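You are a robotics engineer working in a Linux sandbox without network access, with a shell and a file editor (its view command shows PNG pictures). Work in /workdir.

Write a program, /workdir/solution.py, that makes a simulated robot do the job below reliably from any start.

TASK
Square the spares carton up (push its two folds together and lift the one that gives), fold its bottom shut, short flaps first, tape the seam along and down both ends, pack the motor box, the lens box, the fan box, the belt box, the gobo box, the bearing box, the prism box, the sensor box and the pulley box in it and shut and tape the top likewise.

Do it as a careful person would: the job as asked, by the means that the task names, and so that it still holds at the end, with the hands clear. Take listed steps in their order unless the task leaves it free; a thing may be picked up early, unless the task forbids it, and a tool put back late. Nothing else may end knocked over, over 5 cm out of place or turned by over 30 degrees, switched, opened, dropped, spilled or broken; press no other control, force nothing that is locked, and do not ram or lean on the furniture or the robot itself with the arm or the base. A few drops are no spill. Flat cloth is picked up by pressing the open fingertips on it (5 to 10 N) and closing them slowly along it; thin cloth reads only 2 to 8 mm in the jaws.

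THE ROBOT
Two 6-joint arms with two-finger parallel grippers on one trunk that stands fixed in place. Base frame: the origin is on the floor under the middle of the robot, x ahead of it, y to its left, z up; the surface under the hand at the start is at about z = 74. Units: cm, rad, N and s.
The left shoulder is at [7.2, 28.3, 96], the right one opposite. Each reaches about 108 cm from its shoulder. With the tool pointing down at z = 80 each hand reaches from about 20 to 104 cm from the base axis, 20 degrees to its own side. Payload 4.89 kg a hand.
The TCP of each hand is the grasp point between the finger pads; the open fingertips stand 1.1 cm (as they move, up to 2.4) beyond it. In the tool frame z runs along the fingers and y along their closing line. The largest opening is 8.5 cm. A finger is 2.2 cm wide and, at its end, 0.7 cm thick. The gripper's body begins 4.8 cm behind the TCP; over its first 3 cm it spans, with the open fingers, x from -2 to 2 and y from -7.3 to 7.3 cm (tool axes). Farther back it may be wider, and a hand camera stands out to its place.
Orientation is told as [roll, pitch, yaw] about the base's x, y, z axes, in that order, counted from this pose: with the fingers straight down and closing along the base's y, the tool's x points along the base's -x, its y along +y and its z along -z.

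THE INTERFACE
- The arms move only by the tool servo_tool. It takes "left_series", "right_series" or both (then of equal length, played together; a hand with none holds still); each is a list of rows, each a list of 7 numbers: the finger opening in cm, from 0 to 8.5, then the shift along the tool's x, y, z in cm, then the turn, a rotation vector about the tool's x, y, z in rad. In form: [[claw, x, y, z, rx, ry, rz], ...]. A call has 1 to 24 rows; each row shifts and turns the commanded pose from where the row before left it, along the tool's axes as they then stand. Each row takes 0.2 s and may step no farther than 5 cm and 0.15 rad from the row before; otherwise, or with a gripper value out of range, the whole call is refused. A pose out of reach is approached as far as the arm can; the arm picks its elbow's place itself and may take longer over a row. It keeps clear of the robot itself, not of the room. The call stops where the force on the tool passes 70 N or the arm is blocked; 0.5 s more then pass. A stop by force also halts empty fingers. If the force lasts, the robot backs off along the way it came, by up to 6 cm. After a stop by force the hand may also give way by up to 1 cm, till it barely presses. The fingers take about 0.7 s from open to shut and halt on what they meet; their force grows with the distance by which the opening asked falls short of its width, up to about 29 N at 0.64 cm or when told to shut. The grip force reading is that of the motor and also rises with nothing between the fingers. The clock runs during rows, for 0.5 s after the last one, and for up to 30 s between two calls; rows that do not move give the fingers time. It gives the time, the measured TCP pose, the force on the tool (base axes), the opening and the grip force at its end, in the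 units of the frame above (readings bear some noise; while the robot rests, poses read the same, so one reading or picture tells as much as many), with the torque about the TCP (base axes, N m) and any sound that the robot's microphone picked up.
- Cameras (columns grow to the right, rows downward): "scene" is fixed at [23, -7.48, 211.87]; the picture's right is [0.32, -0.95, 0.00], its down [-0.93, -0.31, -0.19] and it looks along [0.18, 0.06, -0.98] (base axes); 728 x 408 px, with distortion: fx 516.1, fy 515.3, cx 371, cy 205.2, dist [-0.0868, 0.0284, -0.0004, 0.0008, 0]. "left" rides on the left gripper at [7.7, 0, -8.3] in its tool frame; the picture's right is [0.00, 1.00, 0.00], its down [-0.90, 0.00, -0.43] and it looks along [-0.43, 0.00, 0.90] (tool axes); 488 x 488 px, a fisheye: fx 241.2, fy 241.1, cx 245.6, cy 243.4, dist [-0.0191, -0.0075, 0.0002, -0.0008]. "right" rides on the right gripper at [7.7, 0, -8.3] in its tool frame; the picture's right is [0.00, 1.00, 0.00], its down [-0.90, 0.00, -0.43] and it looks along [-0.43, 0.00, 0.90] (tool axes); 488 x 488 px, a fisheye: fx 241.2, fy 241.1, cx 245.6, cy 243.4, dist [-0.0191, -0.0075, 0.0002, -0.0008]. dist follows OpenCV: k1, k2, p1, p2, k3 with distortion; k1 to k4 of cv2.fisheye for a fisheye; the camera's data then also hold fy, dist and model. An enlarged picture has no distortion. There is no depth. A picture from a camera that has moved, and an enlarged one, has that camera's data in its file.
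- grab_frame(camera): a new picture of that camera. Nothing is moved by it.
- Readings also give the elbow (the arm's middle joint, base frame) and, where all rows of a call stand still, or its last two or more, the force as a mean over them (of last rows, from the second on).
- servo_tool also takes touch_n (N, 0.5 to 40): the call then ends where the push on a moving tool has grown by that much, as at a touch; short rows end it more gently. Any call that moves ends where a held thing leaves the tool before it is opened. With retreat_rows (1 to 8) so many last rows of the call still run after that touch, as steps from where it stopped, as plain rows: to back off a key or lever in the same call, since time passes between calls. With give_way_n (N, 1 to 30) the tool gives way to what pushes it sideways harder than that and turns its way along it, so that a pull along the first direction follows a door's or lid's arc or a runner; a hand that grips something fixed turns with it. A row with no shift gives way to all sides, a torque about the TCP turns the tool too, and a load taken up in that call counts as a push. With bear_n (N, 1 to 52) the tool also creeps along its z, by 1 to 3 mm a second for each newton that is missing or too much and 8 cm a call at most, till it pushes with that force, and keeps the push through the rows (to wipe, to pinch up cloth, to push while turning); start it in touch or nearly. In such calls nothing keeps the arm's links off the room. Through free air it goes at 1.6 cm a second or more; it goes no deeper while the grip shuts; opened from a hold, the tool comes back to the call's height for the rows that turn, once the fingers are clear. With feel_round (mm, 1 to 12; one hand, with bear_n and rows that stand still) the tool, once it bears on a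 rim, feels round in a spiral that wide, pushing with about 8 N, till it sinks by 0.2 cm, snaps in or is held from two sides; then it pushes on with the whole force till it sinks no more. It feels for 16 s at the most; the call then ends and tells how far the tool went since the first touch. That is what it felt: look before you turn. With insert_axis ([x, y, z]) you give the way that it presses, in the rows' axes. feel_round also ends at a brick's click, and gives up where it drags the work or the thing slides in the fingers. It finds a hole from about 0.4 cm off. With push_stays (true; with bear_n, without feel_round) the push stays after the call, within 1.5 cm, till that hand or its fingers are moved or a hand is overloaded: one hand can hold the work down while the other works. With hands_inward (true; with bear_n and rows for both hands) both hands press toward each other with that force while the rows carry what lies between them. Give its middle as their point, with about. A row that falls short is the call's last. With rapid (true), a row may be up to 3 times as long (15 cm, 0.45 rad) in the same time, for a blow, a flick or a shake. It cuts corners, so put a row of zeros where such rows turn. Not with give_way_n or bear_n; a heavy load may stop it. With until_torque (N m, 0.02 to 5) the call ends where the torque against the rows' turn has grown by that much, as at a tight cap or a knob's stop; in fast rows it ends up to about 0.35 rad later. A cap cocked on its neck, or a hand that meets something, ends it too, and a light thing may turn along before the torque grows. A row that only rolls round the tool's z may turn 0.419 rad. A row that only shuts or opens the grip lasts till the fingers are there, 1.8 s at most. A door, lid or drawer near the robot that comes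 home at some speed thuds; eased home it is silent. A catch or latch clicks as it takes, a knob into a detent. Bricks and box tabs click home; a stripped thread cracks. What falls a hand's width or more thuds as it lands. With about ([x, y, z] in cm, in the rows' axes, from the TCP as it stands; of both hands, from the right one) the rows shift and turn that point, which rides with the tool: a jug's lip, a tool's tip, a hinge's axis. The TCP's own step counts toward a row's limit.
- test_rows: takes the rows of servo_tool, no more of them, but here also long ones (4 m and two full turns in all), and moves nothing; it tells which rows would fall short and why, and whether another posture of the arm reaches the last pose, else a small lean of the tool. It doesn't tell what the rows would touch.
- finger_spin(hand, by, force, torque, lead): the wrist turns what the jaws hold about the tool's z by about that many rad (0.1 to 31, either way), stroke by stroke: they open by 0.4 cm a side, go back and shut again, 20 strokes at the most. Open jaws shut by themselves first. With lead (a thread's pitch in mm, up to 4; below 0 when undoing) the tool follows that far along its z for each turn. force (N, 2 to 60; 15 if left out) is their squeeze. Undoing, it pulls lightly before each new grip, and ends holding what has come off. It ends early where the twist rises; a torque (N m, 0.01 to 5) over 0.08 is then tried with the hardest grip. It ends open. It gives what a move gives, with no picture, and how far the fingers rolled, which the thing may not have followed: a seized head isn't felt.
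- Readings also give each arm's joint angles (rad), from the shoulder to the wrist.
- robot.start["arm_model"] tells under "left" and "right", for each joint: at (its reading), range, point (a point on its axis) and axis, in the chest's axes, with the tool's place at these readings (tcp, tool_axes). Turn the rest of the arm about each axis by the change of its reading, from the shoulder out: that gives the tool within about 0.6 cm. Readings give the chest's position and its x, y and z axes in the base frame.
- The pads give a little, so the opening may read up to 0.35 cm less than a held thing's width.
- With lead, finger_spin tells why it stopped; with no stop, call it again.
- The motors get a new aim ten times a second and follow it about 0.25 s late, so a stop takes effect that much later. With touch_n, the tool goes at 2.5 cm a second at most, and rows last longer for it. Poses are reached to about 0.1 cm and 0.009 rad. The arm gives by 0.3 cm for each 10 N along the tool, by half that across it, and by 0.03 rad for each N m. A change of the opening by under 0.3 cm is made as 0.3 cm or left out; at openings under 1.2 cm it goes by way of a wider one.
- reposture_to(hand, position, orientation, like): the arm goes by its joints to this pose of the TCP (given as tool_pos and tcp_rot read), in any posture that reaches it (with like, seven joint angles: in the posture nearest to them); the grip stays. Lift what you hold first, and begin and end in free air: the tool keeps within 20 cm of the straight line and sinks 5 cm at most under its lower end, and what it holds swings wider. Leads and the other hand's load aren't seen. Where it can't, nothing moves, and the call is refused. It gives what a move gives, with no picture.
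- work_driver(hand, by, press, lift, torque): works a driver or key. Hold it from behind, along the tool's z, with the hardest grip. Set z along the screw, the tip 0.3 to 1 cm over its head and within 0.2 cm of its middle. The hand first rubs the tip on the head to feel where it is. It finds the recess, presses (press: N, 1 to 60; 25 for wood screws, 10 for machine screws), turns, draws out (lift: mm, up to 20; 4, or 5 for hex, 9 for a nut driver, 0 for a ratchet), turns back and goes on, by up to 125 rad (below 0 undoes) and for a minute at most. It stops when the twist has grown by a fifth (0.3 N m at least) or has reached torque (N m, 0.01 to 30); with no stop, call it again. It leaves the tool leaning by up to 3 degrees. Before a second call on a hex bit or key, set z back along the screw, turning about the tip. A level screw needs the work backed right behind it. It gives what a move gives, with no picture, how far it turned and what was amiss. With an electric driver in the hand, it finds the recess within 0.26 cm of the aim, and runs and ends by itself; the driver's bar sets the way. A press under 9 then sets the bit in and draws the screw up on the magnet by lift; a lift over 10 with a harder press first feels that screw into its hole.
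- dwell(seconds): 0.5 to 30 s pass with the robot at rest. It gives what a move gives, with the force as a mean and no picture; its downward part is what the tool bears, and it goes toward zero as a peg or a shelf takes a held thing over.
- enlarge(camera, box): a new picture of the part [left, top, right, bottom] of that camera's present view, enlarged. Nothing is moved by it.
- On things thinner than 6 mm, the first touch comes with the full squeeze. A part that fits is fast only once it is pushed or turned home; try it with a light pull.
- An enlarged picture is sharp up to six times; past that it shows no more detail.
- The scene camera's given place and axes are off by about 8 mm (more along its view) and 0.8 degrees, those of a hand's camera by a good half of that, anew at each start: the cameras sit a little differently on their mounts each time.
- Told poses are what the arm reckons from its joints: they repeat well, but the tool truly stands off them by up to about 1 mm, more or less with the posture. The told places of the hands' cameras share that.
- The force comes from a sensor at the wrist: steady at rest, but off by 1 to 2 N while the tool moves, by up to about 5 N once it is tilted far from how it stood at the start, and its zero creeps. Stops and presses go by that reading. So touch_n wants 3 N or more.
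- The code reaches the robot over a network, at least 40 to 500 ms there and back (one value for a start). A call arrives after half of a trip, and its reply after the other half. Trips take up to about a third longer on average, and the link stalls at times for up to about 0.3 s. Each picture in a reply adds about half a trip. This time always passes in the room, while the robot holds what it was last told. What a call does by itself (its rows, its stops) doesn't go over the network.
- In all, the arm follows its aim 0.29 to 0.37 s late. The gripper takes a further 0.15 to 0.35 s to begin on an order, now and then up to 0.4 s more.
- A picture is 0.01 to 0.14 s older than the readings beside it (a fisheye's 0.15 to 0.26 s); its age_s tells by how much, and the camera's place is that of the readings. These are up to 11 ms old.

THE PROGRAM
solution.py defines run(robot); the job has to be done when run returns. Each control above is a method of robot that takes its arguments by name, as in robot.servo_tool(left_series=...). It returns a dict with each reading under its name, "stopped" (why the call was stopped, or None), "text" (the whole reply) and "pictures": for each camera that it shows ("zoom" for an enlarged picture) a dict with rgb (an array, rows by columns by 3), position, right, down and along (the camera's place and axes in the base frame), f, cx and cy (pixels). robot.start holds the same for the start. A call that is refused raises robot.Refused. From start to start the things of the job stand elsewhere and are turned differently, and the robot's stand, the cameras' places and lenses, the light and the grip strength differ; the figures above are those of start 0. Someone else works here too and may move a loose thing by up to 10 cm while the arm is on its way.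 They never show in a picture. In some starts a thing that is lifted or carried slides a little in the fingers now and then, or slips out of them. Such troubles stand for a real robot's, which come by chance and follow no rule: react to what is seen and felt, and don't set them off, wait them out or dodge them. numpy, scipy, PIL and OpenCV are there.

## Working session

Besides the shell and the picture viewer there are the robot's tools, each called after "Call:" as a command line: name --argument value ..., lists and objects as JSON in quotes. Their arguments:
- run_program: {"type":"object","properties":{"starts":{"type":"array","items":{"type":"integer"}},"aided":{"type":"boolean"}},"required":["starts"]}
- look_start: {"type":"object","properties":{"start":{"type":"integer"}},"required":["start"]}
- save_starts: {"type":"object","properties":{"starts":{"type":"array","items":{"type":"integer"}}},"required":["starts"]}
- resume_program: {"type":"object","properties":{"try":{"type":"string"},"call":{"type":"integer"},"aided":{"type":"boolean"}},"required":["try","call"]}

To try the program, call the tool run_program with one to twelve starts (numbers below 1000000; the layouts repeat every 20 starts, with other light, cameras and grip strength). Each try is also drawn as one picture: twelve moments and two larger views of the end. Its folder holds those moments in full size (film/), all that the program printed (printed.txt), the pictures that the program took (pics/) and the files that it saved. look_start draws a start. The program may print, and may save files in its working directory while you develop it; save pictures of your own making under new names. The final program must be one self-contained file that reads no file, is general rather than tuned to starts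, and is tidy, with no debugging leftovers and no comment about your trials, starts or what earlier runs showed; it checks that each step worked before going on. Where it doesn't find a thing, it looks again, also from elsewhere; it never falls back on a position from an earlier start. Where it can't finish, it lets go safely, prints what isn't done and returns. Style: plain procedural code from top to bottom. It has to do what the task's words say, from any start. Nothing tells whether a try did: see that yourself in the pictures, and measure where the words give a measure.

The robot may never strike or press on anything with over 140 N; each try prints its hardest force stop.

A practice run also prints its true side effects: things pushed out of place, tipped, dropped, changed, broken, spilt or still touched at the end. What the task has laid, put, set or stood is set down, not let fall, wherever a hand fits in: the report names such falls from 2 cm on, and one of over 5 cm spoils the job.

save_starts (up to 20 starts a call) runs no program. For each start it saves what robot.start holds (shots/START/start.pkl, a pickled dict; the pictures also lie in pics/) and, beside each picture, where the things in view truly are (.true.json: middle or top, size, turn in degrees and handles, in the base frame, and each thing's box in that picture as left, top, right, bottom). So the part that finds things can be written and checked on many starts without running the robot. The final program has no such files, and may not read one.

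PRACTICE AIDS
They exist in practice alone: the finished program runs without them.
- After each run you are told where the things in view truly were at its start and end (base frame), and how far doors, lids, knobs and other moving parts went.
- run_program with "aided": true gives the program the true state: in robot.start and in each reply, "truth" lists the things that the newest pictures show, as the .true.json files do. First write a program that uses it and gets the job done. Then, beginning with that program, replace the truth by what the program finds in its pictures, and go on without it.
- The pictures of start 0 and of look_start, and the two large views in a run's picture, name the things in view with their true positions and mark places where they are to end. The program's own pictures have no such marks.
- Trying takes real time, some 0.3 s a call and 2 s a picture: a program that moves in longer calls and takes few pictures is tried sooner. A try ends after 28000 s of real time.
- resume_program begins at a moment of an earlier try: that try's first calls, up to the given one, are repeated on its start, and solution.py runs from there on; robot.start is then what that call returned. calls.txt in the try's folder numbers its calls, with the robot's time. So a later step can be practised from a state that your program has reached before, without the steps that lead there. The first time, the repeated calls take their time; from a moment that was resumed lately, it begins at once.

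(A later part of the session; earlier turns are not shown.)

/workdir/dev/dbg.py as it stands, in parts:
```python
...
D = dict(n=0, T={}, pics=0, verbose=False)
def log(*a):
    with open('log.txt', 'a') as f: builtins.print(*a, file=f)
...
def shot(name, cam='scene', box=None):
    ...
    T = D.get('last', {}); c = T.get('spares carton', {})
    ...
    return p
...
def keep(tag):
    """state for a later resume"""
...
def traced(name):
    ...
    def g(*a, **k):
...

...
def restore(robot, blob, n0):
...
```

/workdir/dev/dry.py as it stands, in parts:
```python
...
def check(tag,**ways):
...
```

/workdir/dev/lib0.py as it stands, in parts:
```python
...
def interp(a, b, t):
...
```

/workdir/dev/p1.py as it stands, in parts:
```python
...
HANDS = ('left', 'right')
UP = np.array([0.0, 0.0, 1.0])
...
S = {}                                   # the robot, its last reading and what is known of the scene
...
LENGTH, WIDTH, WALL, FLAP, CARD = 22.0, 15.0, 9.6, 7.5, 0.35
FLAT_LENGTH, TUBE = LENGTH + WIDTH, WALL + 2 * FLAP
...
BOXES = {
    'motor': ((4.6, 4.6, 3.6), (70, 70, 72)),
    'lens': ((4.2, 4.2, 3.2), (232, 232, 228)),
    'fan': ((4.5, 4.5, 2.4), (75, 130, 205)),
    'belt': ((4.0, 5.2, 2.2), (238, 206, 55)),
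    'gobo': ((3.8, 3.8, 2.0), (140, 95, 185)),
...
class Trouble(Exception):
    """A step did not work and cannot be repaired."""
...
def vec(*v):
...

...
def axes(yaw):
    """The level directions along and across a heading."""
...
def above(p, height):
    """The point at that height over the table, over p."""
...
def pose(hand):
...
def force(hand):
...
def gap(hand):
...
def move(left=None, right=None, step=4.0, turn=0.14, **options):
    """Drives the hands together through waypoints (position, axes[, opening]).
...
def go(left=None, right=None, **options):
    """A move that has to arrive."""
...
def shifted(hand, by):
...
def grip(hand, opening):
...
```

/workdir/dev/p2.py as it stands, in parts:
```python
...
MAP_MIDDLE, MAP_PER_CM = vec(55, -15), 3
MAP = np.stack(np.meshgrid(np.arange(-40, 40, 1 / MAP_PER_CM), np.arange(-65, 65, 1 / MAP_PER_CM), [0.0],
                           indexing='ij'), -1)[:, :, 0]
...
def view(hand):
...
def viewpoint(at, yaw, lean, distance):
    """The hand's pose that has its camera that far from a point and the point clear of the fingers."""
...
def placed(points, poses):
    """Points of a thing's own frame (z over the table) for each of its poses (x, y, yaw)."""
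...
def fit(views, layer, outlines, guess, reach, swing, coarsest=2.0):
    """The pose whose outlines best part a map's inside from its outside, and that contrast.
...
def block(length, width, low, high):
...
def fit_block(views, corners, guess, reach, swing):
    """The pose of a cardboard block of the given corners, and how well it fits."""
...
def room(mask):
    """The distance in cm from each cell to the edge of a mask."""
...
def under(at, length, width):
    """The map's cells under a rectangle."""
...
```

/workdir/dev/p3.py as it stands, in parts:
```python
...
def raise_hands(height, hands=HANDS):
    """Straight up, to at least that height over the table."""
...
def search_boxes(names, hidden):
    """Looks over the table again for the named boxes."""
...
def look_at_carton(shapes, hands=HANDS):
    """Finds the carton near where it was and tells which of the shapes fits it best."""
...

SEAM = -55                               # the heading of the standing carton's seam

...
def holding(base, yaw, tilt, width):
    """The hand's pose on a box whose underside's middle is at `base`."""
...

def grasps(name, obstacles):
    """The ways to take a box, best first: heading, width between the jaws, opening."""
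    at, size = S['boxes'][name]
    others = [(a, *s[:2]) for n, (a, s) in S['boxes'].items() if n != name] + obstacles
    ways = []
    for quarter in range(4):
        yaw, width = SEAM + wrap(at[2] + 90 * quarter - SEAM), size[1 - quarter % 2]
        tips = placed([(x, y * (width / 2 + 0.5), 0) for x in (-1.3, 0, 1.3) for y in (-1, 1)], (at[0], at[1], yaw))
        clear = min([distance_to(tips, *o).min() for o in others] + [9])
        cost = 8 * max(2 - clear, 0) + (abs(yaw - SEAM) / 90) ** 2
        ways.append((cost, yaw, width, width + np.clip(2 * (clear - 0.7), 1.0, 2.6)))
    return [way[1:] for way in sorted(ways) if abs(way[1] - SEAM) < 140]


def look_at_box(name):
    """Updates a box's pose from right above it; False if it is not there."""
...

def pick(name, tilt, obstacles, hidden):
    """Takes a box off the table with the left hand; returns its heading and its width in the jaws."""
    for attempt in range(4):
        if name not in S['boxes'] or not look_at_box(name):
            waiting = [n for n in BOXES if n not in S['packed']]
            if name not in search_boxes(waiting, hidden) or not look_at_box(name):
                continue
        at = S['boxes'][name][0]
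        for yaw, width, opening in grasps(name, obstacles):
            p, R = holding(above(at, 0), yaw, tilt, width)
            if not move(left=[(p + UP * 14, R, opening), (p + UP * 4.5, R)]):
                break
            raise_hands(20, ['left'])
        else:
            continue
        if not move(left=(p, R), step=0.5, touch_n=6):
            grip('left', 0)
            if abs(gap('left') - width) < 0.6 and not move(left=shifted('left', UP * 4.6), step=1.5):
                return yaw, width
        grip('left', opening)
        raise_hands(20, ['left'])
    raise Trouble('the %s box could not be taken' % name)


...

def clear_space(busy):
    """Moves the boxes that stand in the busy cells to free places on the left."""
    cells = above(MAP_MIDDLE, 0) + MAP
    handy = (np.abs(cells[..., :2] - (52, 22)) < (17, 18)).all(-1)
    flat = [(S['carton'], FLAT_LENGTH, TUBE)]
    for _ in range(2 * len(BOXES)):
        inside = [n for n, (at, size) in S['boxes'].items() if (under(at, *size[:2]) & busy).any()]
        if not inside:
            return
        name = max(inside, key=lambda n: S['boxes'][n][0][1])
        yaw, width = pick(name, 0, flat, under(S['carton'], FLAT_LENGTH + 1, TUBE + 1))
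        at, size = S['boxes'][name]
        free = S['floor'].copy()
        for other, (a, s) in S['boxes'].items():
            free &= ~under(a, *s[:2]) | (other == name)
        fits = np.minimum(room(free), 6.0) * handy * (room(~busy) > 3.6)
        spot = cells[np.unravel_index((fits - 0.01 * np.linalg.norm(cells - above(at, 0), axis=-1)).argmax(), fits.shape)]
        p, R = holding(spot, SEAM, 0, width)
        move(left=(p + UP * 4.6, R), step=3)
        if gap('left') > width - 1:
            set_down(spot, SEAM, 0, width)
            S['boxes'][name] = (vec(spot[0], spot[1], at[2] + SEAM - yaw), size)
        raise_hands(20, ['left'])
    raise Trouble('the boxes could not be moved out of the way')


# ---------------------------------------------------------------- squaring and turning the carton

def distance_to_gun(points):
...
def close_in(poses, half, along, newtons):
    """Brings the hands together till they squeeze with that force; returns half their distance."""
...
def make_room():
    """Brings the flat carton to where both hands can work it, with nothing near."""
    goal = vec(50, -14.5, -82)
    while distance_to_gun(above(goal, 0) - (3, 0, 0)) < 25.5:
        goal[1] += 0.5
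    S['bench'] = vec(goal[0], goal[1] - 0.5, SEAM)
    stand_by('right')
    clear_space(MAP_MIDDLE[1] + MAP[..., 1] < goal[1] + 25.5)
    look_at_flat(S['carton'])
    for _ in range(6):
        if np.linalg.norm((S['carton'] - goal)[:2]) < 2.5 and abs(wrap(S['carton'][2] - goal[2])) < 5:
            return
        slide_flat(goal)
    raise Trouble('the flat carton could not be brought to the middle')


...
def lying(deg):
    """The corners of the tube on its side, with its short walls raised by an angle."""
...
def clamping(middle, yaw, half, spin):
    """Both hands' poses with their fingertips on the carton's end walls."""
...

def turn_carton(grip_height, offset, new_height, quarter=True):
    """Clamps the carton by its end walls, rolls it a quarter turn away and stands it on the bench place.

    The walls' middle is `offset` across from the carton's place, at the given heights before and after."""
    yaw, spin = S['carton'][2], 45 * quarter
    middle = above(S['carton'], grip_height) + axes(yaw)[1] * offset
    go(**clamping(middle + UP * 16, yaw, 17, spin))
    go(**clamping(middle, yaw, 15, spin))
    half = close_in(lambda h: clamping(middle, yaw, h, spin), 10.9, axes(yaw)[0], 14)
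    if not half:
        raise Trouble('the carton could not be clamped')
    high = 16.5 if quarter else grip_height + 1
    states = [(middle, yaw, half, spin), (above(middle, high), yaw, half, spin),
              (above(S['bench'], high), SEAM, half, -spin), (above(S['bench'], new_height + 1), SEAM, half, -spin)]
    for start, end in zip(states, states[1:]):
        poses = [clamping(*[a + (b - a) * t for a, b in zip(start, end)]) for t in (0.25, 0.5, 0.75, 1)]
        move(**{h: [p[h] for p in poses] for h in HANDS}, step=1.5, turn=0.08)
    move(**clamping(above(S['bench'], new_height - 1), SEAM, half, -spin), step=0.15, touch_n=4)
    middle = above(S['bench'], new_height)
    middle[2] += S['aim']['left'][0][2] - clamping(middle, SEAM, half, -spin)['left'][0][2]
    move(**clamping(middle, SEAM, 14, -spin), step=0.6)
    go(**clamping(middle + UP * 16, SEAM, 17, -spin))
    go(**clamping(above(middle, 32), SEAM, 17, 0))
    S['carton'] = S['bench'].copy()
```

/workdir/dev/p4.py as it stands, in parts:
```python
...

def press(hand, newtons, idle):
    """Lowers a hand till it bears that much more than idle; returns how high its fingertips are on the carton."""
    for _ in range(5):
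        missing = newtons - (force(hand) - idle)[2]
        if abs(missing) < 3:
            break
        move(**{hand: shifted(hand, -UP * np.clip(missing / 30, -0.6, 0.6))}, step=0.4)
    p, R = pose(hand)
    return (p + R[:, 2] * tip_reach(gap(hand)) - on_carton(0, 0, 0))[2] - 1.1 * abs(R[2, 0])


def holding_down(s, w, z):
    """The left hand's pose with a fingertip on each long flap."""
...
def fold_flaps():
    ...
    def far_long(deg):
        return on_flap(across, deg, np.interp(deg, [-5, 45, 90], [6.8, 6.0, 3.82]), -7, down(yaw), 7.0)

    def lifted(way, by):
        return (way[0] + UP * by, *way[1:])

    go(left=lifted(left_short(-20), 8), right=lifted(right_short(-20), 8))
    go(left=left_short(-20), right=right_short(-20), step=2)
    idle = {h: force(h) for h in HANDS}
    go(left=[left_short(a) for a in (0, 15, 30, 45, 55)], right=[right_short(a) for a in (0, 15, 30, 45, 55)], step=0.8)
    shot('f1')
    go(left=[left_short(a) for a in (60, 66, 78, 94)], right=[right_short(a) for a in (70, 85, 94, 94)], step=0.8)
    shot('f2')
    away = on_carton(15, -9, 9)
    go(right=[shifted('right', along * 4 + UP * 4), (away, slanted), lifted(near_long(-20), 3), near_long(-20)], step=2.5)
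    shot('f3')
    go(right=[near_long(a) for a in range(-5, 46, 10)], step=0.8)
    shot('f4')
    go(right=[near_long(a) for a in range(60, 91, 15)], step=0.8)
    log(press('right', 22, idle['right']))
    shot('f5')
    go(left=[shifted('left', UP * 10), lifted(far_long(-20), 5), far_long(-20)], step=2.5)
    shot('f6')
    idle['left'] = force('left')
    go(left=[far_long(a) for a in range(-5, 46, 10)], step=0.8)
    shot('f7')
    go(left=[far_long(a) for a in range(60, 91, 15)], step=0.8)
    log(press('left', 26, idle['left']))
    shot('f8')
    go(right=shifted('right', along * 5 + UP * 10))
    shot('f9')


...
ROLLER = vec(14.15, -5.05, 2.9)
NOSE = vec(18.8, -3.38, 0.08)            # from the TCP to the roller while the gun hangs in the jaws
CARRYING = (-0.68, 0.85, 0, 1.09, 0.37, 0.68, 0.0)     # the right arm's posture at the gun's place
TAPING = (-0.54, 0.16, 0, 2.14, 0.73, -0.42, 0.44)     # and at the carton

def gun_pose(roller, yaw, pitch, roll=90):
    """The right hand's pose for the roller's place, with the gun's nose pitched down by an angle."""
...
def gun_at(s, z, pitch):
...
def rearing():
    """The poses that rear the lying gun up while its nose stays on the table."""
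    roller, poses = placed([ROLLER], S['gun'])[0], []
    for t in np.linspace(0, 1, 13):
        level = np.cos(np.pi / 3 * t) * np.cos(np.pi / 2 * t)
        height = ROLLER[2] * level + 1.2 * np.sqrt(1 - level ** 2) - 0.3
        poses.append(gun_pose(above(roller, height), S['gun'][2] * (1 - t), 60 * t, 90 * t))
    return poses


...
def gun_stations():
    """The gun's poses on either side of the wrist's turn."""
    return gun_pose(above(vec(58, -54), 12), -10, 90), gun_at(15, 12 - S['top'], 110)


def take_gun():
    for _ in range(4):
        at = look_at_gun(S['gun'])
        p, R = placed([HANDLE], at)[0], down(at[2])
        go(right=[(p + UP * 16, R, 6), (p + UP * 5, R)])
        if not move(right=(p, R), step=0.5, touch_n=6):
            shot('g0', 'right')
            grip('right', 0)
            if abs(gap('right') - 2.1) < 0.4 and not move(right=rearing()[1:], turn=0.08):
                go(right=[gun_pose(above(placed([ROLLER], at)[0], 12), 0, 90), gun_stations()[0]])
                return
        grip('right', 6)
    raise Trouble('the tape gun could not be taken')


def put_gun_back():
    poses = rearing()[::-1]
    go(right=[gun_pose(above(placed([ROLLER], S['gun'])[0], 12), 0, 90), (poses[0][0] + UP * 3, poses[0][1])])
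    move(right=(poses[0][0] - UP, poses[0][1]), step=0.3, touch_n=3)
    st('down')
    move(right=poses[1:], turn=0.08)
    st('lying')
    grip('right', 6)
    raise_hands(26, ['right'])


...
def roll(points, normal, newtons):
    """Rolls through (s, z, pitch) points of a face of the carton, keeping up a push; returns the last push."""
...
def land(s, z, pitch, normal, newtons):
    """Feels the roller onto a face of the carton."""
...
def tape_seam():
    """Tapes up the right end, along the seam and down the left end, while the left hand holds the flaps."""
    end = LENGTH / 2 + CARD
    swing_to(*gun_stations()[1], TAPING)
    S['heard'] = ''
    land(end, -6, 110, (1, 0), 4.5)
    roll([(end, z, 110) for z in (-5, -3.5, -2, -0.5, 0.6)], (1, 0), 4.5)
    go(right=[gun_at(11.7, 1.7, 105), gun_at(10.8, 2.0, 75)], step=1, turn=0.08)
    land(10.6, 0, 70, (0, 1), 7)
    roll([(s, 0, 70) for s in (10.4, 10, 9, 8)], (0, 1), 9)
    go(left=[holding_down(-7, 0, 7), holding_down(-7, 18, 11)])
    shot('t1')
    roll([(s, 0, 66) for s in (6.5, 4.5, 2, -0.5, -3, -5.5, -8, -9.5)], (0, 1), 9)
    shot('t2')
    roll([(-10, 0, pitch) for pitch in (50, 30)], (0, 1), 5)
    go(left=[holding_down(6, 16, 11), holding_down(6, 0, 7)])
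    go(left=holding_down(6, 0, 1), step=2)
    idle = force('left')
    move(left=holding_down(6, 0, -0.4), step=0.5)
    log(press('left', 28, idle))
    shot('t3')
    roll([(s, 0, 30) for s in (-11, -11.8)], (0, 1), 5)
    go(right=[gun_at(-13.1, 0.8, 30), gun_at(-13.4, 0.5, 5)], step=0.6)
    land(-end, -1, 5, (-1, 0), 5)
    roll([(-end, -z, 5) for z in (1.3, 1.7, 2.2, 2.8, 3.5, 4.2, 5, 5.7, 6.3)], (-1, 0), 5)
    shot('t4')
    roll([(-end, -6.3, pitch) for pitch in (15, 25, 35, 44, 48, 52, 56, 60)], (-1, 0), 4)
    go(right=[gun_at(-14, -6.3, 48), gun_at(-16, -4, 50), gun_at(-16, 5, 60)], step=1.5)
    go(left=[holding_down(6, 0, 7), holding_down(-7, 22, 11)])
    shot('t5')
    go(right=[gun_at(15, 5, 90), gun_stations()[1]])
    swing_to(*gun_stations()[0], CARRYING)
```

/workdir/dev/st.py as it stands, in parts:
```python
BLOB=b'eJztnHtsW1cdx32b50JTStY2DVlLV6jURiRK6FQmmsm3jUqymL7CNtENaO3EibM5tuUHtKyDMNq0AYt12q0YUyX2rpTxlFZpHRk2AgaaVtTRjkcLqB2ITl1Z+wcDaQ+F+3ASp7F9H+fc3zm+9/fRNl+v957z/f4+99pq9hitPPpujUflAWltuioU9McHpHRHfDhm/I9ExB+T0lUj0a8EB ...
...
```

```bash
cd /workdir/dev && cp p3.py p3_old.py && cp p4.py p4_old.py && python3 - <<'E'
s=open('p3.py').read()
i=s.index('def turn_carton')
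s=s[:i]+'''def turn_carton(heading, height, new_height, offset=0.0):
    """Clamps the carton by its end walls and stands it on the bench place at a heading.

    The walls' middle is `offset` across from the carton's place. Where its height is to change,
    the carton is rolled a quarter turn away from the robot."""
    yaw, spin = S['carton'][2], 45 * (new_height != height)
    middle = above(S['carton'], height) + axes(yaw)[1] * offset
    go(**clamping(above(middle, 25), yaw, 15, spin))
    go(**clamping(middle + UP * 3, yaw, 14.5, spin), step=3)
    half = close_in(lambda h: clamping(middle, yaw, h, spin), 10.9, axes(yaw)[0], 14)
    if half:
        high = 16.5 if spin else height + 1
        states = [(middle, yaw, half, spin), (above(middle, high), yaw, half, spin),
                  (above(S['bench'], high), heading, half, -spin), (above(S['bench'], new_height + 1), heading, half, -spin)]
        poses = [clamping(*[a + (b - a) * t for a, b in zip(start, end)])
                 for start, end in zip(states, states[1:]) for t in (0.25, 0.5, 0.75, 1)]
        move(**{h: [p[h] for p in poses] for h in HANDS}, step=1.5, turn=0.08)
        middle, yaw, spin = above(S['bench'], new_height - 1), heading, -spin
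        move(**clamping(middle, yaw, half, spin), step=0.15, touch_n=4)
        middle[2] += S['aim']['left'][0][2] - clamping(middle, yaw, half, spin)['left'][0][2]
        S['carton'] = vec(middle[0], middle[1], yaw)
    move(**clamping(middle, yaw, 14, spin), step=0.6)
    go(**clamping(above(middle, 25), yaw, 15, spin))
    go(**clamping(above(middle, 32), yaw, 15, 0))


def stand_carton(stances):
    """Rolls the carton from the first of some stances through to the last and heads it for the work.

    A stance is the carton's corners, and the height and the offset of its walls' middle."""
    now = 0
    for _ in range(3 * len(stances) + 1):
        _, height, offset = stances[now]
        last = now == len(stances) - 1
        heading = SEAM if last else ROLLING
        off_place = np.linalg.norm((S['carton'] - S['bench'])[:2]) > 2.5 + offset
        if abs(S['carton'][2] - heading) > (4 if last else 10) or off_place and last:
            turn_carton(heading, height, height, offset)
        elif last:
            return
        else:
            turn_carton(heading, height, stances[now + 1][1], offset)
            now += 1
        candidates = sorted(range(len(stances)), key=lambda k: abs(k - now))
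        now = candidates[look_at_carton([stances[k][0] for k in candidates])]
    raise Trouble('the carton could not be turned')
'''
s=s.replace("SEAM = -55                               # the heading of the standing carton's seam","SEAM, ROLLING = -55, -87                 # the carton's heading while it is worked on, and while it is rolled over")
s=s.replace("    S['bench'] = vec(goal[0], goal[1] - 0.5, SEAM)","    S['bench'] = goal - (0, 0.5, 0)")
open('p3.py','w').write(s)

s=open('p4.py').read()
s=s.replace('''def press(hand, newtons, idle):
    """Lowers a hand till it bears that much more than idle; returns how high its fingertips are on the carton."""
    for _ in range(5):
        missing = newtons - (force(hand) - idle)[2]''','''def press(hand, newtons):
    """Lowers a hand till it bears on the flaps with that force; returns how high its fingertips are over them."""
    for _ in range(5):
        missing = newtons - force(hand)[2]''')
s=s.replace("    idle = {h: force(h) for h in HANDS}\n","").replace("    idle['left'] = force('left')\n","").replace("    idle = force('left')\n","")
s=s.replace("press('right', 22, idle['right'])","press('right', 22)").replace("press('left', 26, idle['left'])","press('left', 26)").replace("press('left', 28, idle)","press('left', 28)")
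s=s.replace('''        level = np.cos(np.pi / 3 * t) * np.cos(np.pi / 2 * t)''','''        level = np.cos(np.radians(55 * t)) * np.cos(np.radians(90 * t))''')
s=s.replace("S['gun'][2] * (1 - t), 60 * t, 90 * t))","S['gun'][2] * (1 - t) - 8 * t, 55 * t, 90 * t))")
s=s.replace("return gun_pose(above(vec(58, -54), 12), -10, 90), gun_at(15, 12 - S['top'], 110)","return gun_pose(above(vec(58, -56), 12), -8, 70), gun_at(15, 12 - S['top'], 105)")
s=s.replace("CARRYING = (-0.68, 0.85, 0, 1.09, 0.37, 0.68, 0.0)     #","CARRYING = (-0.92, 0.55, 0, 1.48, 0.46, 0.78, -0.35)   #")
s=s.replace("TAPING = (-0.54, 0.16, 0, 2.14, 0.73, -0.42, 0.44)     #","TAPING = (-0.51, 0.12, 0, 2.14, 0.69, -0.45, 0.26)     #")
s=s.replace("go(right=[gun_pose(above(placed([ROLLER], at)[0], 12), 0, 90), gun_stations()[0]])","go(right=[shifted('right', UP * 4), gun_stations()[0]])")
s=s.replace("    go(right=[gun_pose(above(placed([ROLLER], S['gun'])[0], 12), 0, 90), (poses[0][0] + UP * 3, poses[0][1])])\n","    go(right=(poses[0][0] + UP * 4, poses[0][1]))\n")
s=s.replace('''    land(end, -6, 110, (1, 0), 4.5)
    roll([(end, z, 110) for z in (-5, -3.5, -2, -0.5, 0.6)], (1, 0), 4.5)''','''    press('left', 26)
    land(end, -7.2, 110, (1, 0), 5)
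    roll([(end, z, 110) for z in (-7, -6.3, -5, -3.5, -2, -0.5, 0.6)], (1, 0), 5)''')
s=s.replace('''    roll([(-end, -z, 5) for z in (1.3, 1.7, 2.2, 2.8, 3.5, 4.2, 5, 5.7, 6.3)], (-1, 0), 5)''','''    roll([(-end, -z, np.interp(z, [3, 6], [5, 15])) for z in (1.3, 1.7, 2.2, 2.8, 3.5, 4.2, 5, 5.7, 6.3)], (-1, 0), 5)''')
s=s.replace("for pitch in (15, 25, 35, 44, 48, 52, 56, 60)]","for pitch in (25, 35, 44, 48, 52, 56, 60)]")
s=s.replace('''    go(right=[gun_at(-14, -6.3, 48), gun_at(-16, -4, 50), gun_at(-16, 5, 60)], step=1.5)
    go(left=[holding_down(6, 0, 7), holding_down(-7, 22, 11)])
''','''    go(right=gun_at(-14.5, -6.3, 44), step=1.5)
    go(left=[holding_down(6, 0, 7), holding_down(6, 16, 11), holding_down(-7, 22, 11)])
    go(right=[gun_at(-16, -4, 50), gun_at(-16, 5, 60)], step=2.5)
''')
open('p4.py','w').write(s)
E
cat > d4.py <<'E'
exec(open('/workdir/dev/dry.py').read())
def seq(tag,yaw,heading,height,new,bench=vec(50,-15)):
    spin=45*(new!=height); middle=above(bench,height)
    check(tag+' app',**clamping(above(middle,25),yaw,15,spin))
    check(' down',**{h:[clamping(middle+UP*3,yaw,14.5,spin)[h],clamping(middle,yaw,10.9,spin)[h]] for h in HANDS})
    high=16.5 if spin else height+1; half=10.9
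    states=[(middle,yaw,half,spin),(above(middle,high),yaw,half,spin),(above(middle,high),heading,half,-spin),(above(middle,new),heading,half,-spin)]
    poses=[clamping(*[a+(b-a)*t for a,b in zip(s,e)]) for s,e in zip(states,states[1:]) for t in (.25,.5,.75,1)]
    check(' carry',**{h:[p[h] for p in poses] for h in HANDS})
    m=above(middle,new)
    check(' leave',**{h:[clamping(m,heading,14,-spin)[h],clamping(above(m,25),heading,15,-spin)[h],clamping(above(m,32),heading,15,0)[h]] for h in HANDS})
    mm=above(middle,8)
    check(' look',left=viewpoint(mm,-80,30,40),right=viewpoint(mm,80,30,40))
mm=above(vec(50,-15),8); check('look',left=viewpoint(mm,-80,30,40),right=viewpoint(mm,80,30,40))
seq('swivel',-55,-87,12.35,12.35); seq('roll',-87,-87,12.35,7.85); seq('roll',-87,-87,7.85,5.15); seq('swivel',-87,-55,5.15,5.15)
E
python3 d4.py
```

```text
look           both 13.1 fing-fing
      l self 11.8 fore-cam| leaf 11.2 kn| low 30.4 w3| lim 1.2 3| j5 0.9 | jump -0.1 | [ 0.48  0.1   1.65  2.1   1.16 -0.85]
      r self 10.9 fore-cam| leaf 18.1 fing| low 34.3 w3| lim 0.9 3| j5 0.9 | jump -0.1 | [-0.19 -0.25  1.89  1.64  1.05 -1.58]
swivel app     both 14.3 fing-fing
      l self 13.2 fore-cam| leaf 29.6 kn| low 24.6 cam| lim 0.5 3| j5 0.9 | jump -0.1 | [ 0.51  0.02  2.36  3.11  1.26 -0.33]
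      r self 15.7 fore-cam| leaf 8.5 cam| low 24.6 cam| lim 0.5 6| j5 0.8 | jump -0.1 | [-0.23  0.41  1.48  1.25  1.08 -2.58]
 down          both 20.8 fing-fing
      l self 13.1 fore-cam| leaf 26.3 fing| low 12.0 cam| lim 0.4 3| j5 1.0 | jump -0.1 | [ 0.55  0.46  2.33  3.53  1.29 -0.29]
      r self 17.9 fore-cam| leaf 5.5 cam| low 12.0 cam| lim 0.5 6| j5 0.9 | jump -0.1 | [-0.18  0.5   1.71  1.59  1.05 -2.53]
 carry         both 20.7 fing-fing
      l self 13.1 fore-cam| leaf 17.7 kn| low 12.0 cam| lim 0.5 3| j5 0.7 | jump -0.1 | [ 0.29  0.45  2.14  2.92  0.84 -1.1 ]
      r self 17.9 fore-cam| leaf 6.5 cam| low 12.0 cam| lim 0.5 6| j5 0.8 | jump -0.1 | [-0.37  0.21  2.22  2.04  0.87 -2.13]
 leave         both 23.9 fing-fing
      l self 16.0 fore-cam| leaf 17.8 kn| low 12.0 cam| lim 0.7 3| j5 0.7 | jump -0.1 | [ 0.21  0.03  2.    2.28  0.82 -1.21]
      r self 18.0 fore-cam| leaf 15.7 kn| low 12.0 cam| lim 0.7 3| j5 0.8 | jump -0.1 | [-0.45 -0.06  1.89  1.39  0.9  -2.23]
 look          both 13.1 fing-fing
      l self 13.4 fore-cam| leaf 25.6 kn| low 33.6 cam| lim 0.9 3| j5 0.8 | jump -0.1 | [ 0.48  0.1   1.65  2.1   1.16 -0.85]
      r self 15.3 fore-cam| leaf 23.9 kn| low 33.6 cam| lim 0.9 3| j5 0.8 | jump -0.1 | [-0.19 -0.25  1.89  1.64  1.05 -1.58]
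roll app       both 14.9 fing-fing
      l self 13.3 fore-cam| leaf 24.7 fing| low 23.1 kn| lim 0.5 3| j5 0.9 | jump -0.2 | [ 0.31  0.24  2.38  3.58  1.06 -1.28]
      r self 12.9 up-w2| leaf 23.1 fing| low 23.1 kn| lim 0.4 6| j5 0.5 | jump -0.2 | [-0.64 -0.21  2.46  2.13  0.53 -2.67]
 down          both 20.8 fing-fing
      l self 13.8 fore-cam| leaf 20.2 fing| low 10.5 kn| lim 0.5 3| j5 0.9 | jump -0.1 | [ 0.41  0.67  2.31  3.97  1.15 -1.22]
      r self 7.2 up-w2| leaf 18.9 fing| low 10.5 kn| lim 0.2 3| j5 0.5 | jump -0.2 | [-0.53  0.29  2.64  2.99  0.52 -2.46]
 carry         both 20.8 fing-fing
      l self 13.8 fore-cam| leaf 9.9 w3| low 6.0 kn| lim 0.6 3| j5 0.6 | jump -0.1 | [ 0.22  0.65  1.8   1.93  0.62 -1.23]
      r self 7.3 up-w2| leaf 6.2 w3| low 6.0 kn| lim 0.2 3| j5 0.5 | jump -0.1 | [-0.28  0.6   1.79  1.44  1.04 -1.84]
 leave         both 23.9 fing-fing
      l self 16.2 fore-cam| leaf 10.5 w2| low 6.0 kn| lim 0.9 3| j5 0.6 | jump -0.1 | [ 0.21  0.03  2.    2.28  0.82 -1.21]
      r self 15.7 fore-cam| leaf 6.2 w3| low 6.0 kn| lim 0.8 6| j5 0.8 | jump -0.1 | [-0.45 -0.06  1.89  1.39  0.9  -2.23]
 look          both 13.1 fing-fing
      l self 13.4 fore-cam| leaf 25.6 kn| low 33.6 cam| lim 0.9 3| j5 0.8 | jump -0.1 | [ 0.48  0.1   1.65  2.1   1.16 -0.85]
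      r self 15.3 fore-cam| leaf 23.9 kn| low 33.6 cam| lim 0.9 3| j5 0.8 | jump -0.1 | [-0.19 -0.25  1.89  1.64  1.05 -1.58]
roll app       both 14.9 fing-fing
      l self 13.3 fore-cam| leaf 24.7 fing| low 23.1 kn| lim 0.5 3| j5 0.9 | jump -0.2 | [ 0.31  0.24  2.38  3.58  1.06 -1.28]
      r self 12.9 up-w2| leaf 23.1 fing| low 23.1 kn| lim 0.4 6| j5 0.5 | jump -0.2 | [-0.64 -0.21  2.46  2.13  0.53 -2.67]
 down          both 20.8 fing-fing
      l self 13.8 fore-cam| leaf 18.6 fing| low 6.0 kn| lim 0.5 3| j5 0.9 | jump -0.1 | [ 0.41  0.81  2.28  4.08  1.15 -1.22]
      r self 7.4 up-w2| leaf 17.4 fing| low 6.0 kn| lim 0.2 3| j5 0.5 | jump -0.2 | [-0.53  0.51  2.64  3.21  0.52 -2.46]
 carry         both 20.8 fing-fing
      l self 13.8 fore-cam| leaf 9.1 w3| low 3.3 kn| lim 0.6 3| j5 0.6 | jump -0.1 | [ 0.22  0.71  1.8   1.98  0.62 -1.23]
      r self 7.2 up-w2| leaf 5.3 w3| low 3.3 kn| lim 0.2 3| j5 0.5 | jump -0.1 | [-0.28  0.65  1.8   1.49  1.04 -1.84]
 leave         both 23.9 fing-fing
      l self 16.2 fore-cam| leaf 9.6 w2| low 3.3 kn| lim 0.9 3| j5 0.6 | jump -0.1 | [ 0.21  0.03  2.    2.28  0.82 -1.21]
      r self 15.7 fore-cam| leaf 5.2 w3| low 3.3 kn| lim 0.8 6| j5 0.8 | jump -0.1 | [-0.45 -0.06  1.89  1.39  0.9  -2.23]
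 look          both 13.1 fing-fing
      l self 13.4 fore-cam| leaf 25.6 kn| low 33.6 cam| lim 0.9 3| j5 0.8 | jump -0.1 | [ 0.48  0.1   1.65  2.1   1.16 -0.85]
      r self 15.3 fore-cam| leaf 23.9 kn| low 33.6 cam| lim 0.9 3| j5 0.8 | jump -0.1 | [-0.19 -0.25  1.89  1.64  1.05 -1.58]
swivel app     both 15.4 fing-fing
      l self 13.8 fore-cam| leaf 22.2 kn| low 24.6 cam| lim 0.8 3| j5 0.7 | jump -0.1 | [ 0.21  0.12  2.1   2.48  0.82 -1.21]
      r self 15.7 fore-cam| leaf 20.0 kn| low 24.6 cam| lim 0.8 6| j5 0.8 | jump -0.1 | [-0.45  0.01  2.02  1.58  0.9  -2.23]
 down          both 20.8 fing-fing
      l self 15.9 fore-cam| leaf 15.2 kn| low 4.8 cam| lim 0.7 3| j5 0.7 | jump -0.1 | [ 0.29  0.63  2.15  3.11  0.84 -1.1 ]
      r self 17.9 fore-cam| leaf 13.4 kn| low 4.8 cam| lim 0.6 3| j5 0.8 | jump -0.1 | [-0.37  0.39  2.27  2.27  0.87 -2.13]
 carry         both 20.7 fing-fing
      l self 13.1 fore-cam| leaf 15.3 kn| low 4.8 cam| lim 0.5 3| j5 0.7 | jump -0.1 | [ 0.55  0.68  2.32  3.74  1.29 -0.29]
      r self 17.9 fore-cam| leaf 3.9 cam| low 4.8 cam| lim 0.5 6| j5 0.8 | jump -0.1 | [-0.18  0.61  1.76  1.75  1.05 -2.53]
 leave         both 23.9 fing-fing
      l self 13.1 fore-cam| leaf 25.0 fing| low 4.8 cam| lim 0.4 3| j5 1.0 | jump -0.1 | [ 0.51 -0.12  2.26  2.87  1.26 -0.33]
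      r self 17.9 fore-cam| leaf 2.2 cam| low 4.8 cam| lim 0.5 6| j5 0.9 | jump -0.1 | [-0.23  0.37  1.35  1.08  1.08 -2.58]
 look          both 13.1 fing-fing
      l self 13.3 fore-cam| leaf 29.5 kn| low 32.7 cam| lim 0.7 3| j5 0.9 | jump -0.1 | [ 0.48  0.1   1.65  2.1   1.16 -0.85]
      r self 15.3 fore-cam| leaf 13.7 cam| low 32.7 cam| lim 0.6 6| j5 0.8 | jump -0.1 | [-0.19 -0.25  1.89  1.64  1.05 -1.58]
```

```bash
cd /workdir/dev && python3 - <<'E'
s=open('p3.py').read()
s=s.replace('''def turn_carton(heading, height, new_height, offset=0.0):
    """Clamps the carton by its end walls and stands it on the bench place at a heading.

    The walls' middle is `offset` across from the carton's place. Where its height is to change,
    the carton is rolled a quarter turn away from the robot."""
    yaw, spin = S['carton'][2], 45 * (new_height != height)
    middle = above(S['carton'], height) + axes(yaw)[1] * offset
    go(**clamping(above(middle, 25), yaw, 15, spin))
    go(**clamping(middle + UP * 3, yaw, 14.5, spin), step=3)
''','''def turn_carton(stance, new_height, heading):
    """Clamps the carton by its end walls and stands it on the bench place at a heading.

    Where the height of the walls' middle is to change, it is rolled a quarter turn away from the robot."""
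    corners, height, offset = stance
    yaw, spin, wide = S['carton'][2], 45 * (new_height != height), corners[..., 0].max() + 2.3
    middle = above(S['carton'], height) + axes(yaw)[1] * offset
    go(**clamping(above(middle, 27), yaw, wide, spin))
    move(**clamping(middle, yaw, wide, spin), step=3)
''')
s=s.replace('''    move(**clamping(middle, yaw, 14, spin), step=0.6)
    go(**clamping(above(middle, 25), yaw, 15, spin))
    go(**clamping(above(middle, 32), yaw, 15, 0))''','''    move(**clamping(middle, yaw, wide, spin), step=0.6)
    go(**clamping(above(middle, 27), yaw, wide, spin))
    go(**clamping(above(middle, 32), yaw, wide, 0))''')
i=s.index('def stand_carton')
s=s[:i]+'''def stand_carton(*stances):
    """Rolls the carton from the first of some stances through to the last and heads it for the work."""
    now = 0
    for _ in range(3 * len(stances) + 1):
        last = now == len(stances) - 1
        heading = SEAM if last else ROLLING
        _, height, offset = stances[now]
        astray = np.linalg.norm((S['carton'] - S['bench'])[:2]) - offset
        if abs(S['carton'][2] - heading) > (4 if last else 12) or astray > (2 if last else 6):
            turn_carton(stances[now], height, heading)
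        elif last:
            return
        else:
            turn_carton(stances[now], stances[now + 1][1], heading)
        now = look_at_carton([corners for corners, _, _ in stances])
    raise Trouble('the carton could not be turned')
'''
# split pick
i=s.index('def pick('); j=s.index('def clear_space')
s=s[:i]+'''def locate(name, hidden):
    """Looks for a box where it was, and then all over the table."""
    if name in S['boxes'] and look_at_box(name):
        return True
    return name in search_boxes([n for n in BOXES if n not in S['packed']], hidden) and look_at_box(name)


def pick(name, tilt, ways):
    """Takes a box off the table with the left hand; returns its heading and its width in the jaws, or None."""
    for yaw, width, opening in ways:
        p, R = holding(above(S['boxes'][name][0], 0), yaw, tilt, width)
        if not move(left=[(p + UP * 14, R, opening), (p + UP * 4.5, R)]):
            if not move(left=(p, R), step=0.5, touch_n=6):
                grip('left', 0)
                if abs(gap('left') - width) < 0.6 and not move(left=shifted('left', UP * 4.6), step=1.5):
                    return yaw, width
            let_go(width)
            return None
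        raise_hands(24, ['left'])
    return None


def lower(base, yaw, tilt, width, floor=0.0):
    """Lowers the held box till it stands, at `base` or deeper; returns the height of its underside."""
    p, R = holding(base, yaw, tilt, width)
    depth = base[2] - S['table'] - floor
    for z, step, touch in ((0.6, 0.5, 6), (-1.2, 0.1, 3), (-1.3 - depth, 0.25, 4)):
        if move(left=(p + UP * z, R), step=step, touch_n=touch):
            break
    return floor + depth + pose('left')[0][2] - p[2]


def let_go(width):
    grip('left', width + 1.3)
    go(left=shifted('left', UP * 4.5), step=1.5)
    raise_hands(24, ['left'])


'''+s[j:]
i=s.index('def clear_space'); j=s.index('# ---------------------------------------------------------------- squaring')
s=s[:i]+'''def clear_space(busy):
    """Moves the boxes that stand in the busy cells to free places on the left."""
    cells = above(MAP_MIDDLE, 0) + MAP
    handy = (np.abs(cells[..., :2] - (52, 22)) < (17, 18)).all(-1)
    flat = (S['carton'], FLAT_LENGTH + 1, TUBE + 1)
    for _ in range(2 * len(BOXES)):
        inside = [n for n, (at, size) in S['boxes'].items() if (under(at, *size[:2]) & busy).any()]
        if not inside:
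            return
        name = max(inside, key=lambda n: S['boxes'][n][0][1])
        held = locate(name, under(*flat)) and pick(name, 0, grasps(name, flat))
        if not held:
            continue
        (yaw, width), (at, size) = held, S['boxes'][name]
        free = S['floor'].copy()
        for other, (a, s) in S['boxes'].items():
            free &= ~under(a, *s[:2]) | (other == name)
        fits = np.minimum(room(free), 6.0) * handy * (room(~busy) > 3.6)
        spot = cells[np.unravel_index((fits - 0.01 * np.linalg.norm(cells - above(at, 0), axis=-1)).argmax(), fits.shape)]
        move(left=holding(spot + UP * 4.6, SEAM, 0, width), step=3)
        if gap('left') > width - 1:
            lower(spot, SEAM, 0, width)
            S['boxes'][name] = (vec(spot[0], spot[1], at[2] + SEAM - yaw), size)
        let_go(width)
    raise Trouble('the boxes could not be moved out of the way')


'''+s[j:]
s=s.replace("def grasps(name, obstacles):","def grasps(name, carton):").replace("if n != name] + obstacles","if n != name] + [carton]")
open('p3.py','w').write(s)
E
cat > p5.py <<'E'


# ---------------------------------------------------------------- packing

# The carton's stances: its corners, and the height and sideways offset of its walls' middle.
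OUTER = (LENGTH + 2 * CARD, WIDTH + 2 * CARD)
ONE_END_SHUT, BOTH_ENDS_SHUT = WALL + FLAP + CARD, WALL + 2 * CARD
SQUARED = (lying(70), 7.7, 0)
BOTTOM_UP = (block(*OUTER, 0, TUBE), 12.35, 0)
BOTTOM_SHUT = (block(*OUTER, 0, ONE_END_SHUT), 12.35, 0)
ON_ITS_SIDE = (block(OUTER[0], ONE_END_SHUT, 0, OUTER[1]), 7.85, 3.6)
UPRIGHT = (block(*OUTER, 0, ONE_END_SHUT), 5.15, 0)

# The hand fits in only over the seam, so the boxes go in three stacks there.
PLACES, LEANS = (-5.1, 0.4, 5.9), (-26, -7, 10)
FLOORS, CEILINGS = (0.9, 0.35, 0.9), (9.3, 9.7, 9.3)
PLAN = (0, 1, 2, 2, 0, 1, 2, 0, 1)


def next_stack(levels):
    """The stack for the next box: as planned, unless the rest would then not fit."""
    done = len(S['packed'])
    heights = vec(*[size[2] for size, _ in BOXES.values()])[done:]
    choices = np.indices([3] * len(heights)).reshape(len(heights), -1).T
    tops = levels + ((choices[..., None] == range(3)) * heights[:, None]).sum(1)
    return choices[(30 * np.maximum(tops - CEILINGS, 0).sum(1) + (choices != PLAN[done:]).sum(1)).argmin(), 0]


def watch_carton():
    """Updates the open carton's pose from the right hand's view."""
    move(right=viewpoint(above(S['bench'], 9), 80, 45, 55))
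    at, score = fit_block([view('right')], UPRIGHT[0], S['carton'], 12, 30)
    log('   watch', at, score)
    if score > 0.5 and np.abs(at - S['carton']).max() > 1.2:
        look_at_carton([UPRIGHT[0]], ('right',))
        watch_carton()


def tip_flat(name, carton):
    """Tips a box that stands on a narrow side onto its broad one."""
    at, size = S['boxes'][name]
    held = pick(name, 30, [way for way in grasps(name, carton) if way[1] == size[0]])
    if held:
        move(left=holding(above(at, 4.6), held[0], -30, held[1]))
        lower(above(at, 1), held[0], -30, held[1])
        let_go(held[1])


def put_in(name, levels):
    """Tries to set a box on one of the stacks; tells whether it is in the carton."""
    carton = (S['carton'], *OUTER)
    if not locate(name, under(*carton)):
        return S['let fall'] == name
    at, size = S['boxes'][name]
    if size != BOXES[name][0]:
        tip_flat(name, carton)
        return False
    k = next_stack(levels)
    held = pick(name, LEANS[k], grasps(name, carton))
    if not held:
        return False
    yaw, width = held

    def over_stack(height):
        return above(S['carton'], height) + axes(S['carton'][2])[0] * PLACES[k], S['carton'][2], LEANS[k], width

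    move(left=holding(above(at, 20), yaw, LEANS[k], width))
    if gap('left') > width - 1:
        S['let fall'] = name
        move(left=holding(*over_stack(20)))
        watch_carton()
        move(left=holding(*over_stack(19)))
    if gap('left') < width - 1:
        return False
    levels[k] = lower(*over_stack(levels[k]), FLOORS[k])
    log('   level', name, k, levels[k], gap('left'))
    if gap('left') < width - 1 or levels[k] + size[2] < CEILINGS[k] + 0.3:
        levels[k] += size[2]
        let_go(width)
        return True
    go(left=[holding(*over_stack(20)), holding(above(at, 20), yaw, LEANS[k], width), holding(above(at, 4), yaw, LEANS[k], width)])
    lower(above(at, 0), yaw, LEANS[k], width)
    let_go(width)
    return False


def pack():
    levels = vec(*FLOORS)
    S['let fall'] = None
    watch_carton()
    for name in BOXES:
        if not any(put_in(name, levels) for _ in range(6)):
            raise Trouble('the %s box could not be packed' % name)
        S['packed'].append(name)
        S['boxes'].pop(name, None)
        keep(name)
E
cat > t2.py <<'E'
def run(robot):
    restore(robot,BLOB,344); D['verbose']=False
    S['aim']={h:pose(h) for h in HANDS}
    for n in ('fit_block','look_at_gun','close_in','pick','lower','search_boxes'): traced(n)
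    try:
        S['carton']=vec(50.31,-15.44,-54.95)
        raise_hands(32)
        stand_carton(BOTTOM_SHUT,ON_ITS_SIDE,UPRIGHT); keep('upright')
        pack(); keep('packed')
        shot('in','scene')
    except Exception: log(traceback.format_exc())
E
cat > d5.py <<'E'
exec(open('/workdir/dev/dry.py').read()); exec(open('/workdir/dev/p5.py').read())
S['carton']=S['bench']=vec(50,-15,-55)
check('watch',right=viewpoint(above(S['bench'],9),80,45,55))
for k in range(3):
    f=lambda h: holding(above(S['carton'],h)+axes(-55)[0]*PLACES[k],-55,LEANS[k],4.5)
    check('in%d'%k,left=[f(20),f(FLOORS[k]),f(20)])
E
python3 d5.py; ./mk.sh p1.py p2.py p3.py p4.py p5.py dbg.py st.py t2.py
```

```text
watch          both 36.7 el-el
      r self 11.0 fore-cam| leaf 18.4 fing| low 34.8 w3| lim 0.7 6| j5 0.8 | jump -0.1 | [-0.78 -0.23  1.64  0.9   0.95 -2.35]
in0            both 16.2 w3-fing
      l self 10.1 fore-cam| leaf 10.0 kn| low 6.7 w3| lim 0.9 3| j5 1.0 | jump -0.1 | [ 0.74  0.75  0.92  1.23  1.66 -0.19]
in1            both 16.6 w3-fing
      l self 10.3 fore-cam| leaf 14.0 kn| low 6.7 w3| lim 0.9 3| j5 1.0 | jump -0.1 | [ 0.74  0.66  1.11  1.65  1.6  -0.22]
in2            both 18.6 w3-fing
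      l self 10.8 fore-cam| leaf 12.6 kn| low 7.3 w3| lim 1.1 2| j5 1.0 | jump -0.1 | [ 0.73  0.63  1.24  2.04  1.53 -0.23]
```

Call:
resume_program --try "055_start1" --call 344 --aided true

```text
start 1: the program ran to its end; ended at 851 s after 152 calls; force stops 0; side effects: none; picture: runs/057_start1/film.png
truly, at the start (base frame, cm): spares carton middle [33.5, -19.1, 74.2], turned -72.0 degrees; motor box middle [63.7, 5.4, 75.8], turned 55.0 degrees; spares carton inside top [29.5, -20.4, 81.8], turned -72.0 degrees; lens box middle [42.8, 3.0, 75.6], turned -18.0 degrees; fan box middle [60.6, 13.6, 75.2], turned 136.0 degrees; belt box middle [36.9, 10.7, 75.1], turned 36.0 degrees; gobo box middle [57.6, -7.7, 75.0], turned -5.0 degrees; bearing box middle [49.2, 9.8, 75.4], turned -174.0 degrees; prism box middle [49.7, 19.6, 75.5], turned 31.0 degrees; sensor box middle [52.4, -19.4, 75.0], turned 177.0 degrees; pulley box middle [47.1, -4.0, 75.3], turned -54.0 degrees; spares carton back top flap middle [46.4, -30.7, 75.1], turned to 0.0 degrees (shut 90.0, open 0.0); spares carton back wall middle [38.2, -33.4, 75.1], turned to 178.0 degrees (shut 90.0, open 0.0); spares carton back bottom flap middle [30.0, -36.1, 75.1], turned to 0.0 degrees (shut 90.0, open 0.0); red tape gun middle [44.4, -62.5, 76.9], turned -15.0 degrees; spares carton front top flap middle [41.7, -16.4, 74.2], turned to 0.0 degrees (shut 90.0, open 0.0)
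truly, at the end (base frame, cm): spares carton middle [50.0, -14.8, 89.5], turned -87.0 degrees; motor box middle [57.2, 22.9, 75.8], turned 34.0 degrees; lens box middle [47.0, 27.7, 75.6], turned -55.0 degrees; fan box middle [60.6, 14.7, 75.2], turned 125.0 degrees; belt box middle [37.0, 14.7, 75.1], turned 35.0 degrees; gobo box middle [66.0, 25.1, 75.0], turned 35.0 degrees; bearing box middle [41.4, 22.4, 75.4], turned -145.0 degrees; prism box middle [49.7, 19.6, 75.5], turned 31.0 degrees; sensor box middle [34.9, 27.3, 75.0], turned -145.0 degrees; pulley box middle [68.7, 17.6, 75.3], turned -55.0 degrees; spares carton front top flap middle [41.4, -15.3, 89.5], turned to 1.3 degrees (shut 90.0, open 0.0); spares carton front bottom flap middle [54.8, -14.5, 85.7], turned to 89.8 degrees (shut 90.0, open 0.0); spares carton left wall middle [49.3, -3.8, 81.8], turned to 88.7 degrees (shut 90.0, open 0.0); spares carton right wall middle [50.7, -26.1, 81.9], turned to 88.7 degrees (shut 90.0, open 0.0); spares carton right top flap middle [42.5, -26.6, 81.9], turned to 1.3 degrees (shut 90.0, open 0.0); spares carton left top flap middle [41.1, -4.4, 81.8], turned to 1.4 degrees (shut 90.0, open 0.0)
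truly, parts that move: spares carton back top flap turns from 90 (shut) to 0 (open) degrees: 0 at the start, 0 to 1.1 on the way, 0.9 at the end; spares carton back wall turns from 90 (shut) to 0 (open) degrees: 178 at the start, 91.3 to 178 on the way, 91.3 at the end; spares carton back bottom flap turns from 90 (shut) to 0 (open) degrees: 0 at the start, 0 to 90.3 on the way, 89.5 at the end; spares carton front top flap turns from 90 (shut) to 0 (open) degrees: 0 at the start, 0 to 1.3 on the way, 1.3 at the end; spares carton left bottom flap turns from 90 (shut) to 0 (open) degrees: 90 at the start, 89.7 to 90 on the way, 89.7 at the end; spares carton front bottom flap turns from 90 (shut) to 0 (open) degrees: 90.3 at the start, 89.8 to 90.3 on the way, 89.8 at the end; spares carton right bottom flap turns from 90 (shut) to 0 (open) degrees: 90 at the start, 89.7 to 90 on the way, 89.7 at the end; spares carton left wall turns from 90 (shut) to 0 (open) degrees: 88.6 at the start, 88.6 to 88.7 on the way, 88.7 at the end
```

```bash
cd /workdir/dev && cat ../runs/057*/log.txt | cut -c1-260
```

```text
  close_in(10.9, 14) #349 -> 10.698093823128348
  fit_block(12, 30) #359 -> (array([ 50.06, -14.75, -85.49]), 0.9237654549734933)
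  fit_block(12, 30) #359 -> (array([ 50.62, -13.74, -86.  ]), 0.41770163036528085)
  fit_block(12, 30) #359 -> (array([ 50.06, -14.75, -85.49]), 0.9237654549734933)
  close_in(10.9, 14) #362 -> 10.9
  fit_block(12, 30) #373 -> (array([ 46.11, -15.44, -85.49]), 0.7018122900099981)
  fit_block(12, 30) #373 -> (array([ 46.38, -15.38, -86.  ]), 0.9591080801827567)
  fit_block(12, 30) #373 -> (array([ 46.11, -15.44, -85.49]), 0.7018122900099981)
  close_in(10.9, 14) #376 -> 10.9
  fit_block(12, 30) #387 -> (array([ 50.11, -15.46, -86.43]), 0.8214654468354725)
  fit_block(12, 30) #387 -> (array([ 50.69, -14.88, -86.25]), 0.48111624944777714)
  fit_block(12, 30) #387 -> (array([ 50.11, -15.46, -86.43]), 0.8214654468354725)
  close_in(10.9, 14) #394 -> 10.458088451308855
  fit_block(12, 30) #405 -> (array([ 47.19, -14.88, -88.35]), 0.7797947838192895)
  fit_block(12, 30) #405 -> (array([ 47.12, -15.12, -90.  ]), 0.9347666785830543)
  fit_block(12, 30) #405 -> (array([ 47.19, -14.88, -88.35]), 0.7797947838192895)
  close_in(10.9, 14) #410 -> 10.718749682263098
  fit_block(12, 30) #421 -> (array([ 51.31, -14.68, -85.75]), 0.8401300339471727)
  fit_block(12, 30) #421 -> (array([ 51.96, -13.75, -86.1 ]), 0.42975066957019625)
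  fit_block(12, 30) #421 -> (array([ 51.31, -14.68, -85.75]), 0.8401300339471727)
  close_in(10.9, 14) #424 -> 10.9
  fit_block(12, 30) #435 -> (array([ 46.06, -15.39, -86.38]), 0.7364876156761533)
  fit_block(12, 30) #435 -> (array([ 46.25, -15.25, -86.25]), 0.9591865539550781)
  fit_block(12, 30) #435 -> (array([ 46.06, -15.39, -86.38]), 0.7364876156761533)
  close_in(10.9, 14) #439 -> 10.813207407152868
  fit_block(12, 30) #450 -> (array([ 50.12, -15.  , -87.26]), 0.8887290954589844)
  fit_block(12, 30) #450 -> (array([ 50.7 , -14.82, -86.55]), 0.4985932395571754)
  fit_block(12, 30) #450 -> (array([ 50.12, -15.  , -87.26]), 0.8887290954589844)
  close_in(10.9, 14) #457 -> 10.482939890312615
  fit_block(12, 30) #468 -> (array([ 47.14, -15.38, -84.92]), 0.7427911758422852)
  fit_block(12, 30) #468 -> (array([ 47.31, -15.06, -82.5 ]), 0.8683369954427084)
  fit_block(12, 30) #468 -> (array([ 47.14, -15.38, -84.92]), 0.7427911758422852)
  close_in(10.9, 14) #471 -> 10.9
  fit_block(12, 30) #482 -> (array([ 50.99, -14.55, -87.57]), 0.8268516177222842)
  fit_block(12, 30) #482 -> (array([ 51.62, -13.62, -88.  ]), 0.44255506424676805)
  fit_block(12, 30) #482 -> (array([ 50.99, -14.55, -87.57]), 0.8268516177222842)
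  close_in(10.9, 14) #485 -> 10.9
  fit_block(12, 30) #496 -> (array([ 46.08, -15.32, -85.91]), 0.7364710853213355)
  fit_block(12, 30) #496 -> (array([ 46.25, -15.19, -86.25]), 0.9571818397158668)
  fit_block(12, 30) #496 -> (array([ 46.08, -15.32, -85.91]), 0.7364710853213355)
Traceback (most recent call last):
  File "solution.py", line 1330, in run
    stand_carton(BOTTOM_SHUT,ON_ITS_SIDE,UPRIGHT); keep('upright')
    ~~~~~~~~~~~~^^^^^^^^^^^^^^^^^^^^^^^^^^^^^^^^^
  File "solution.py", line 934, in stand_carton
    raise Trouble('the carton could not be turned')
<run_path>.Trouble: the carton could not be turned
```

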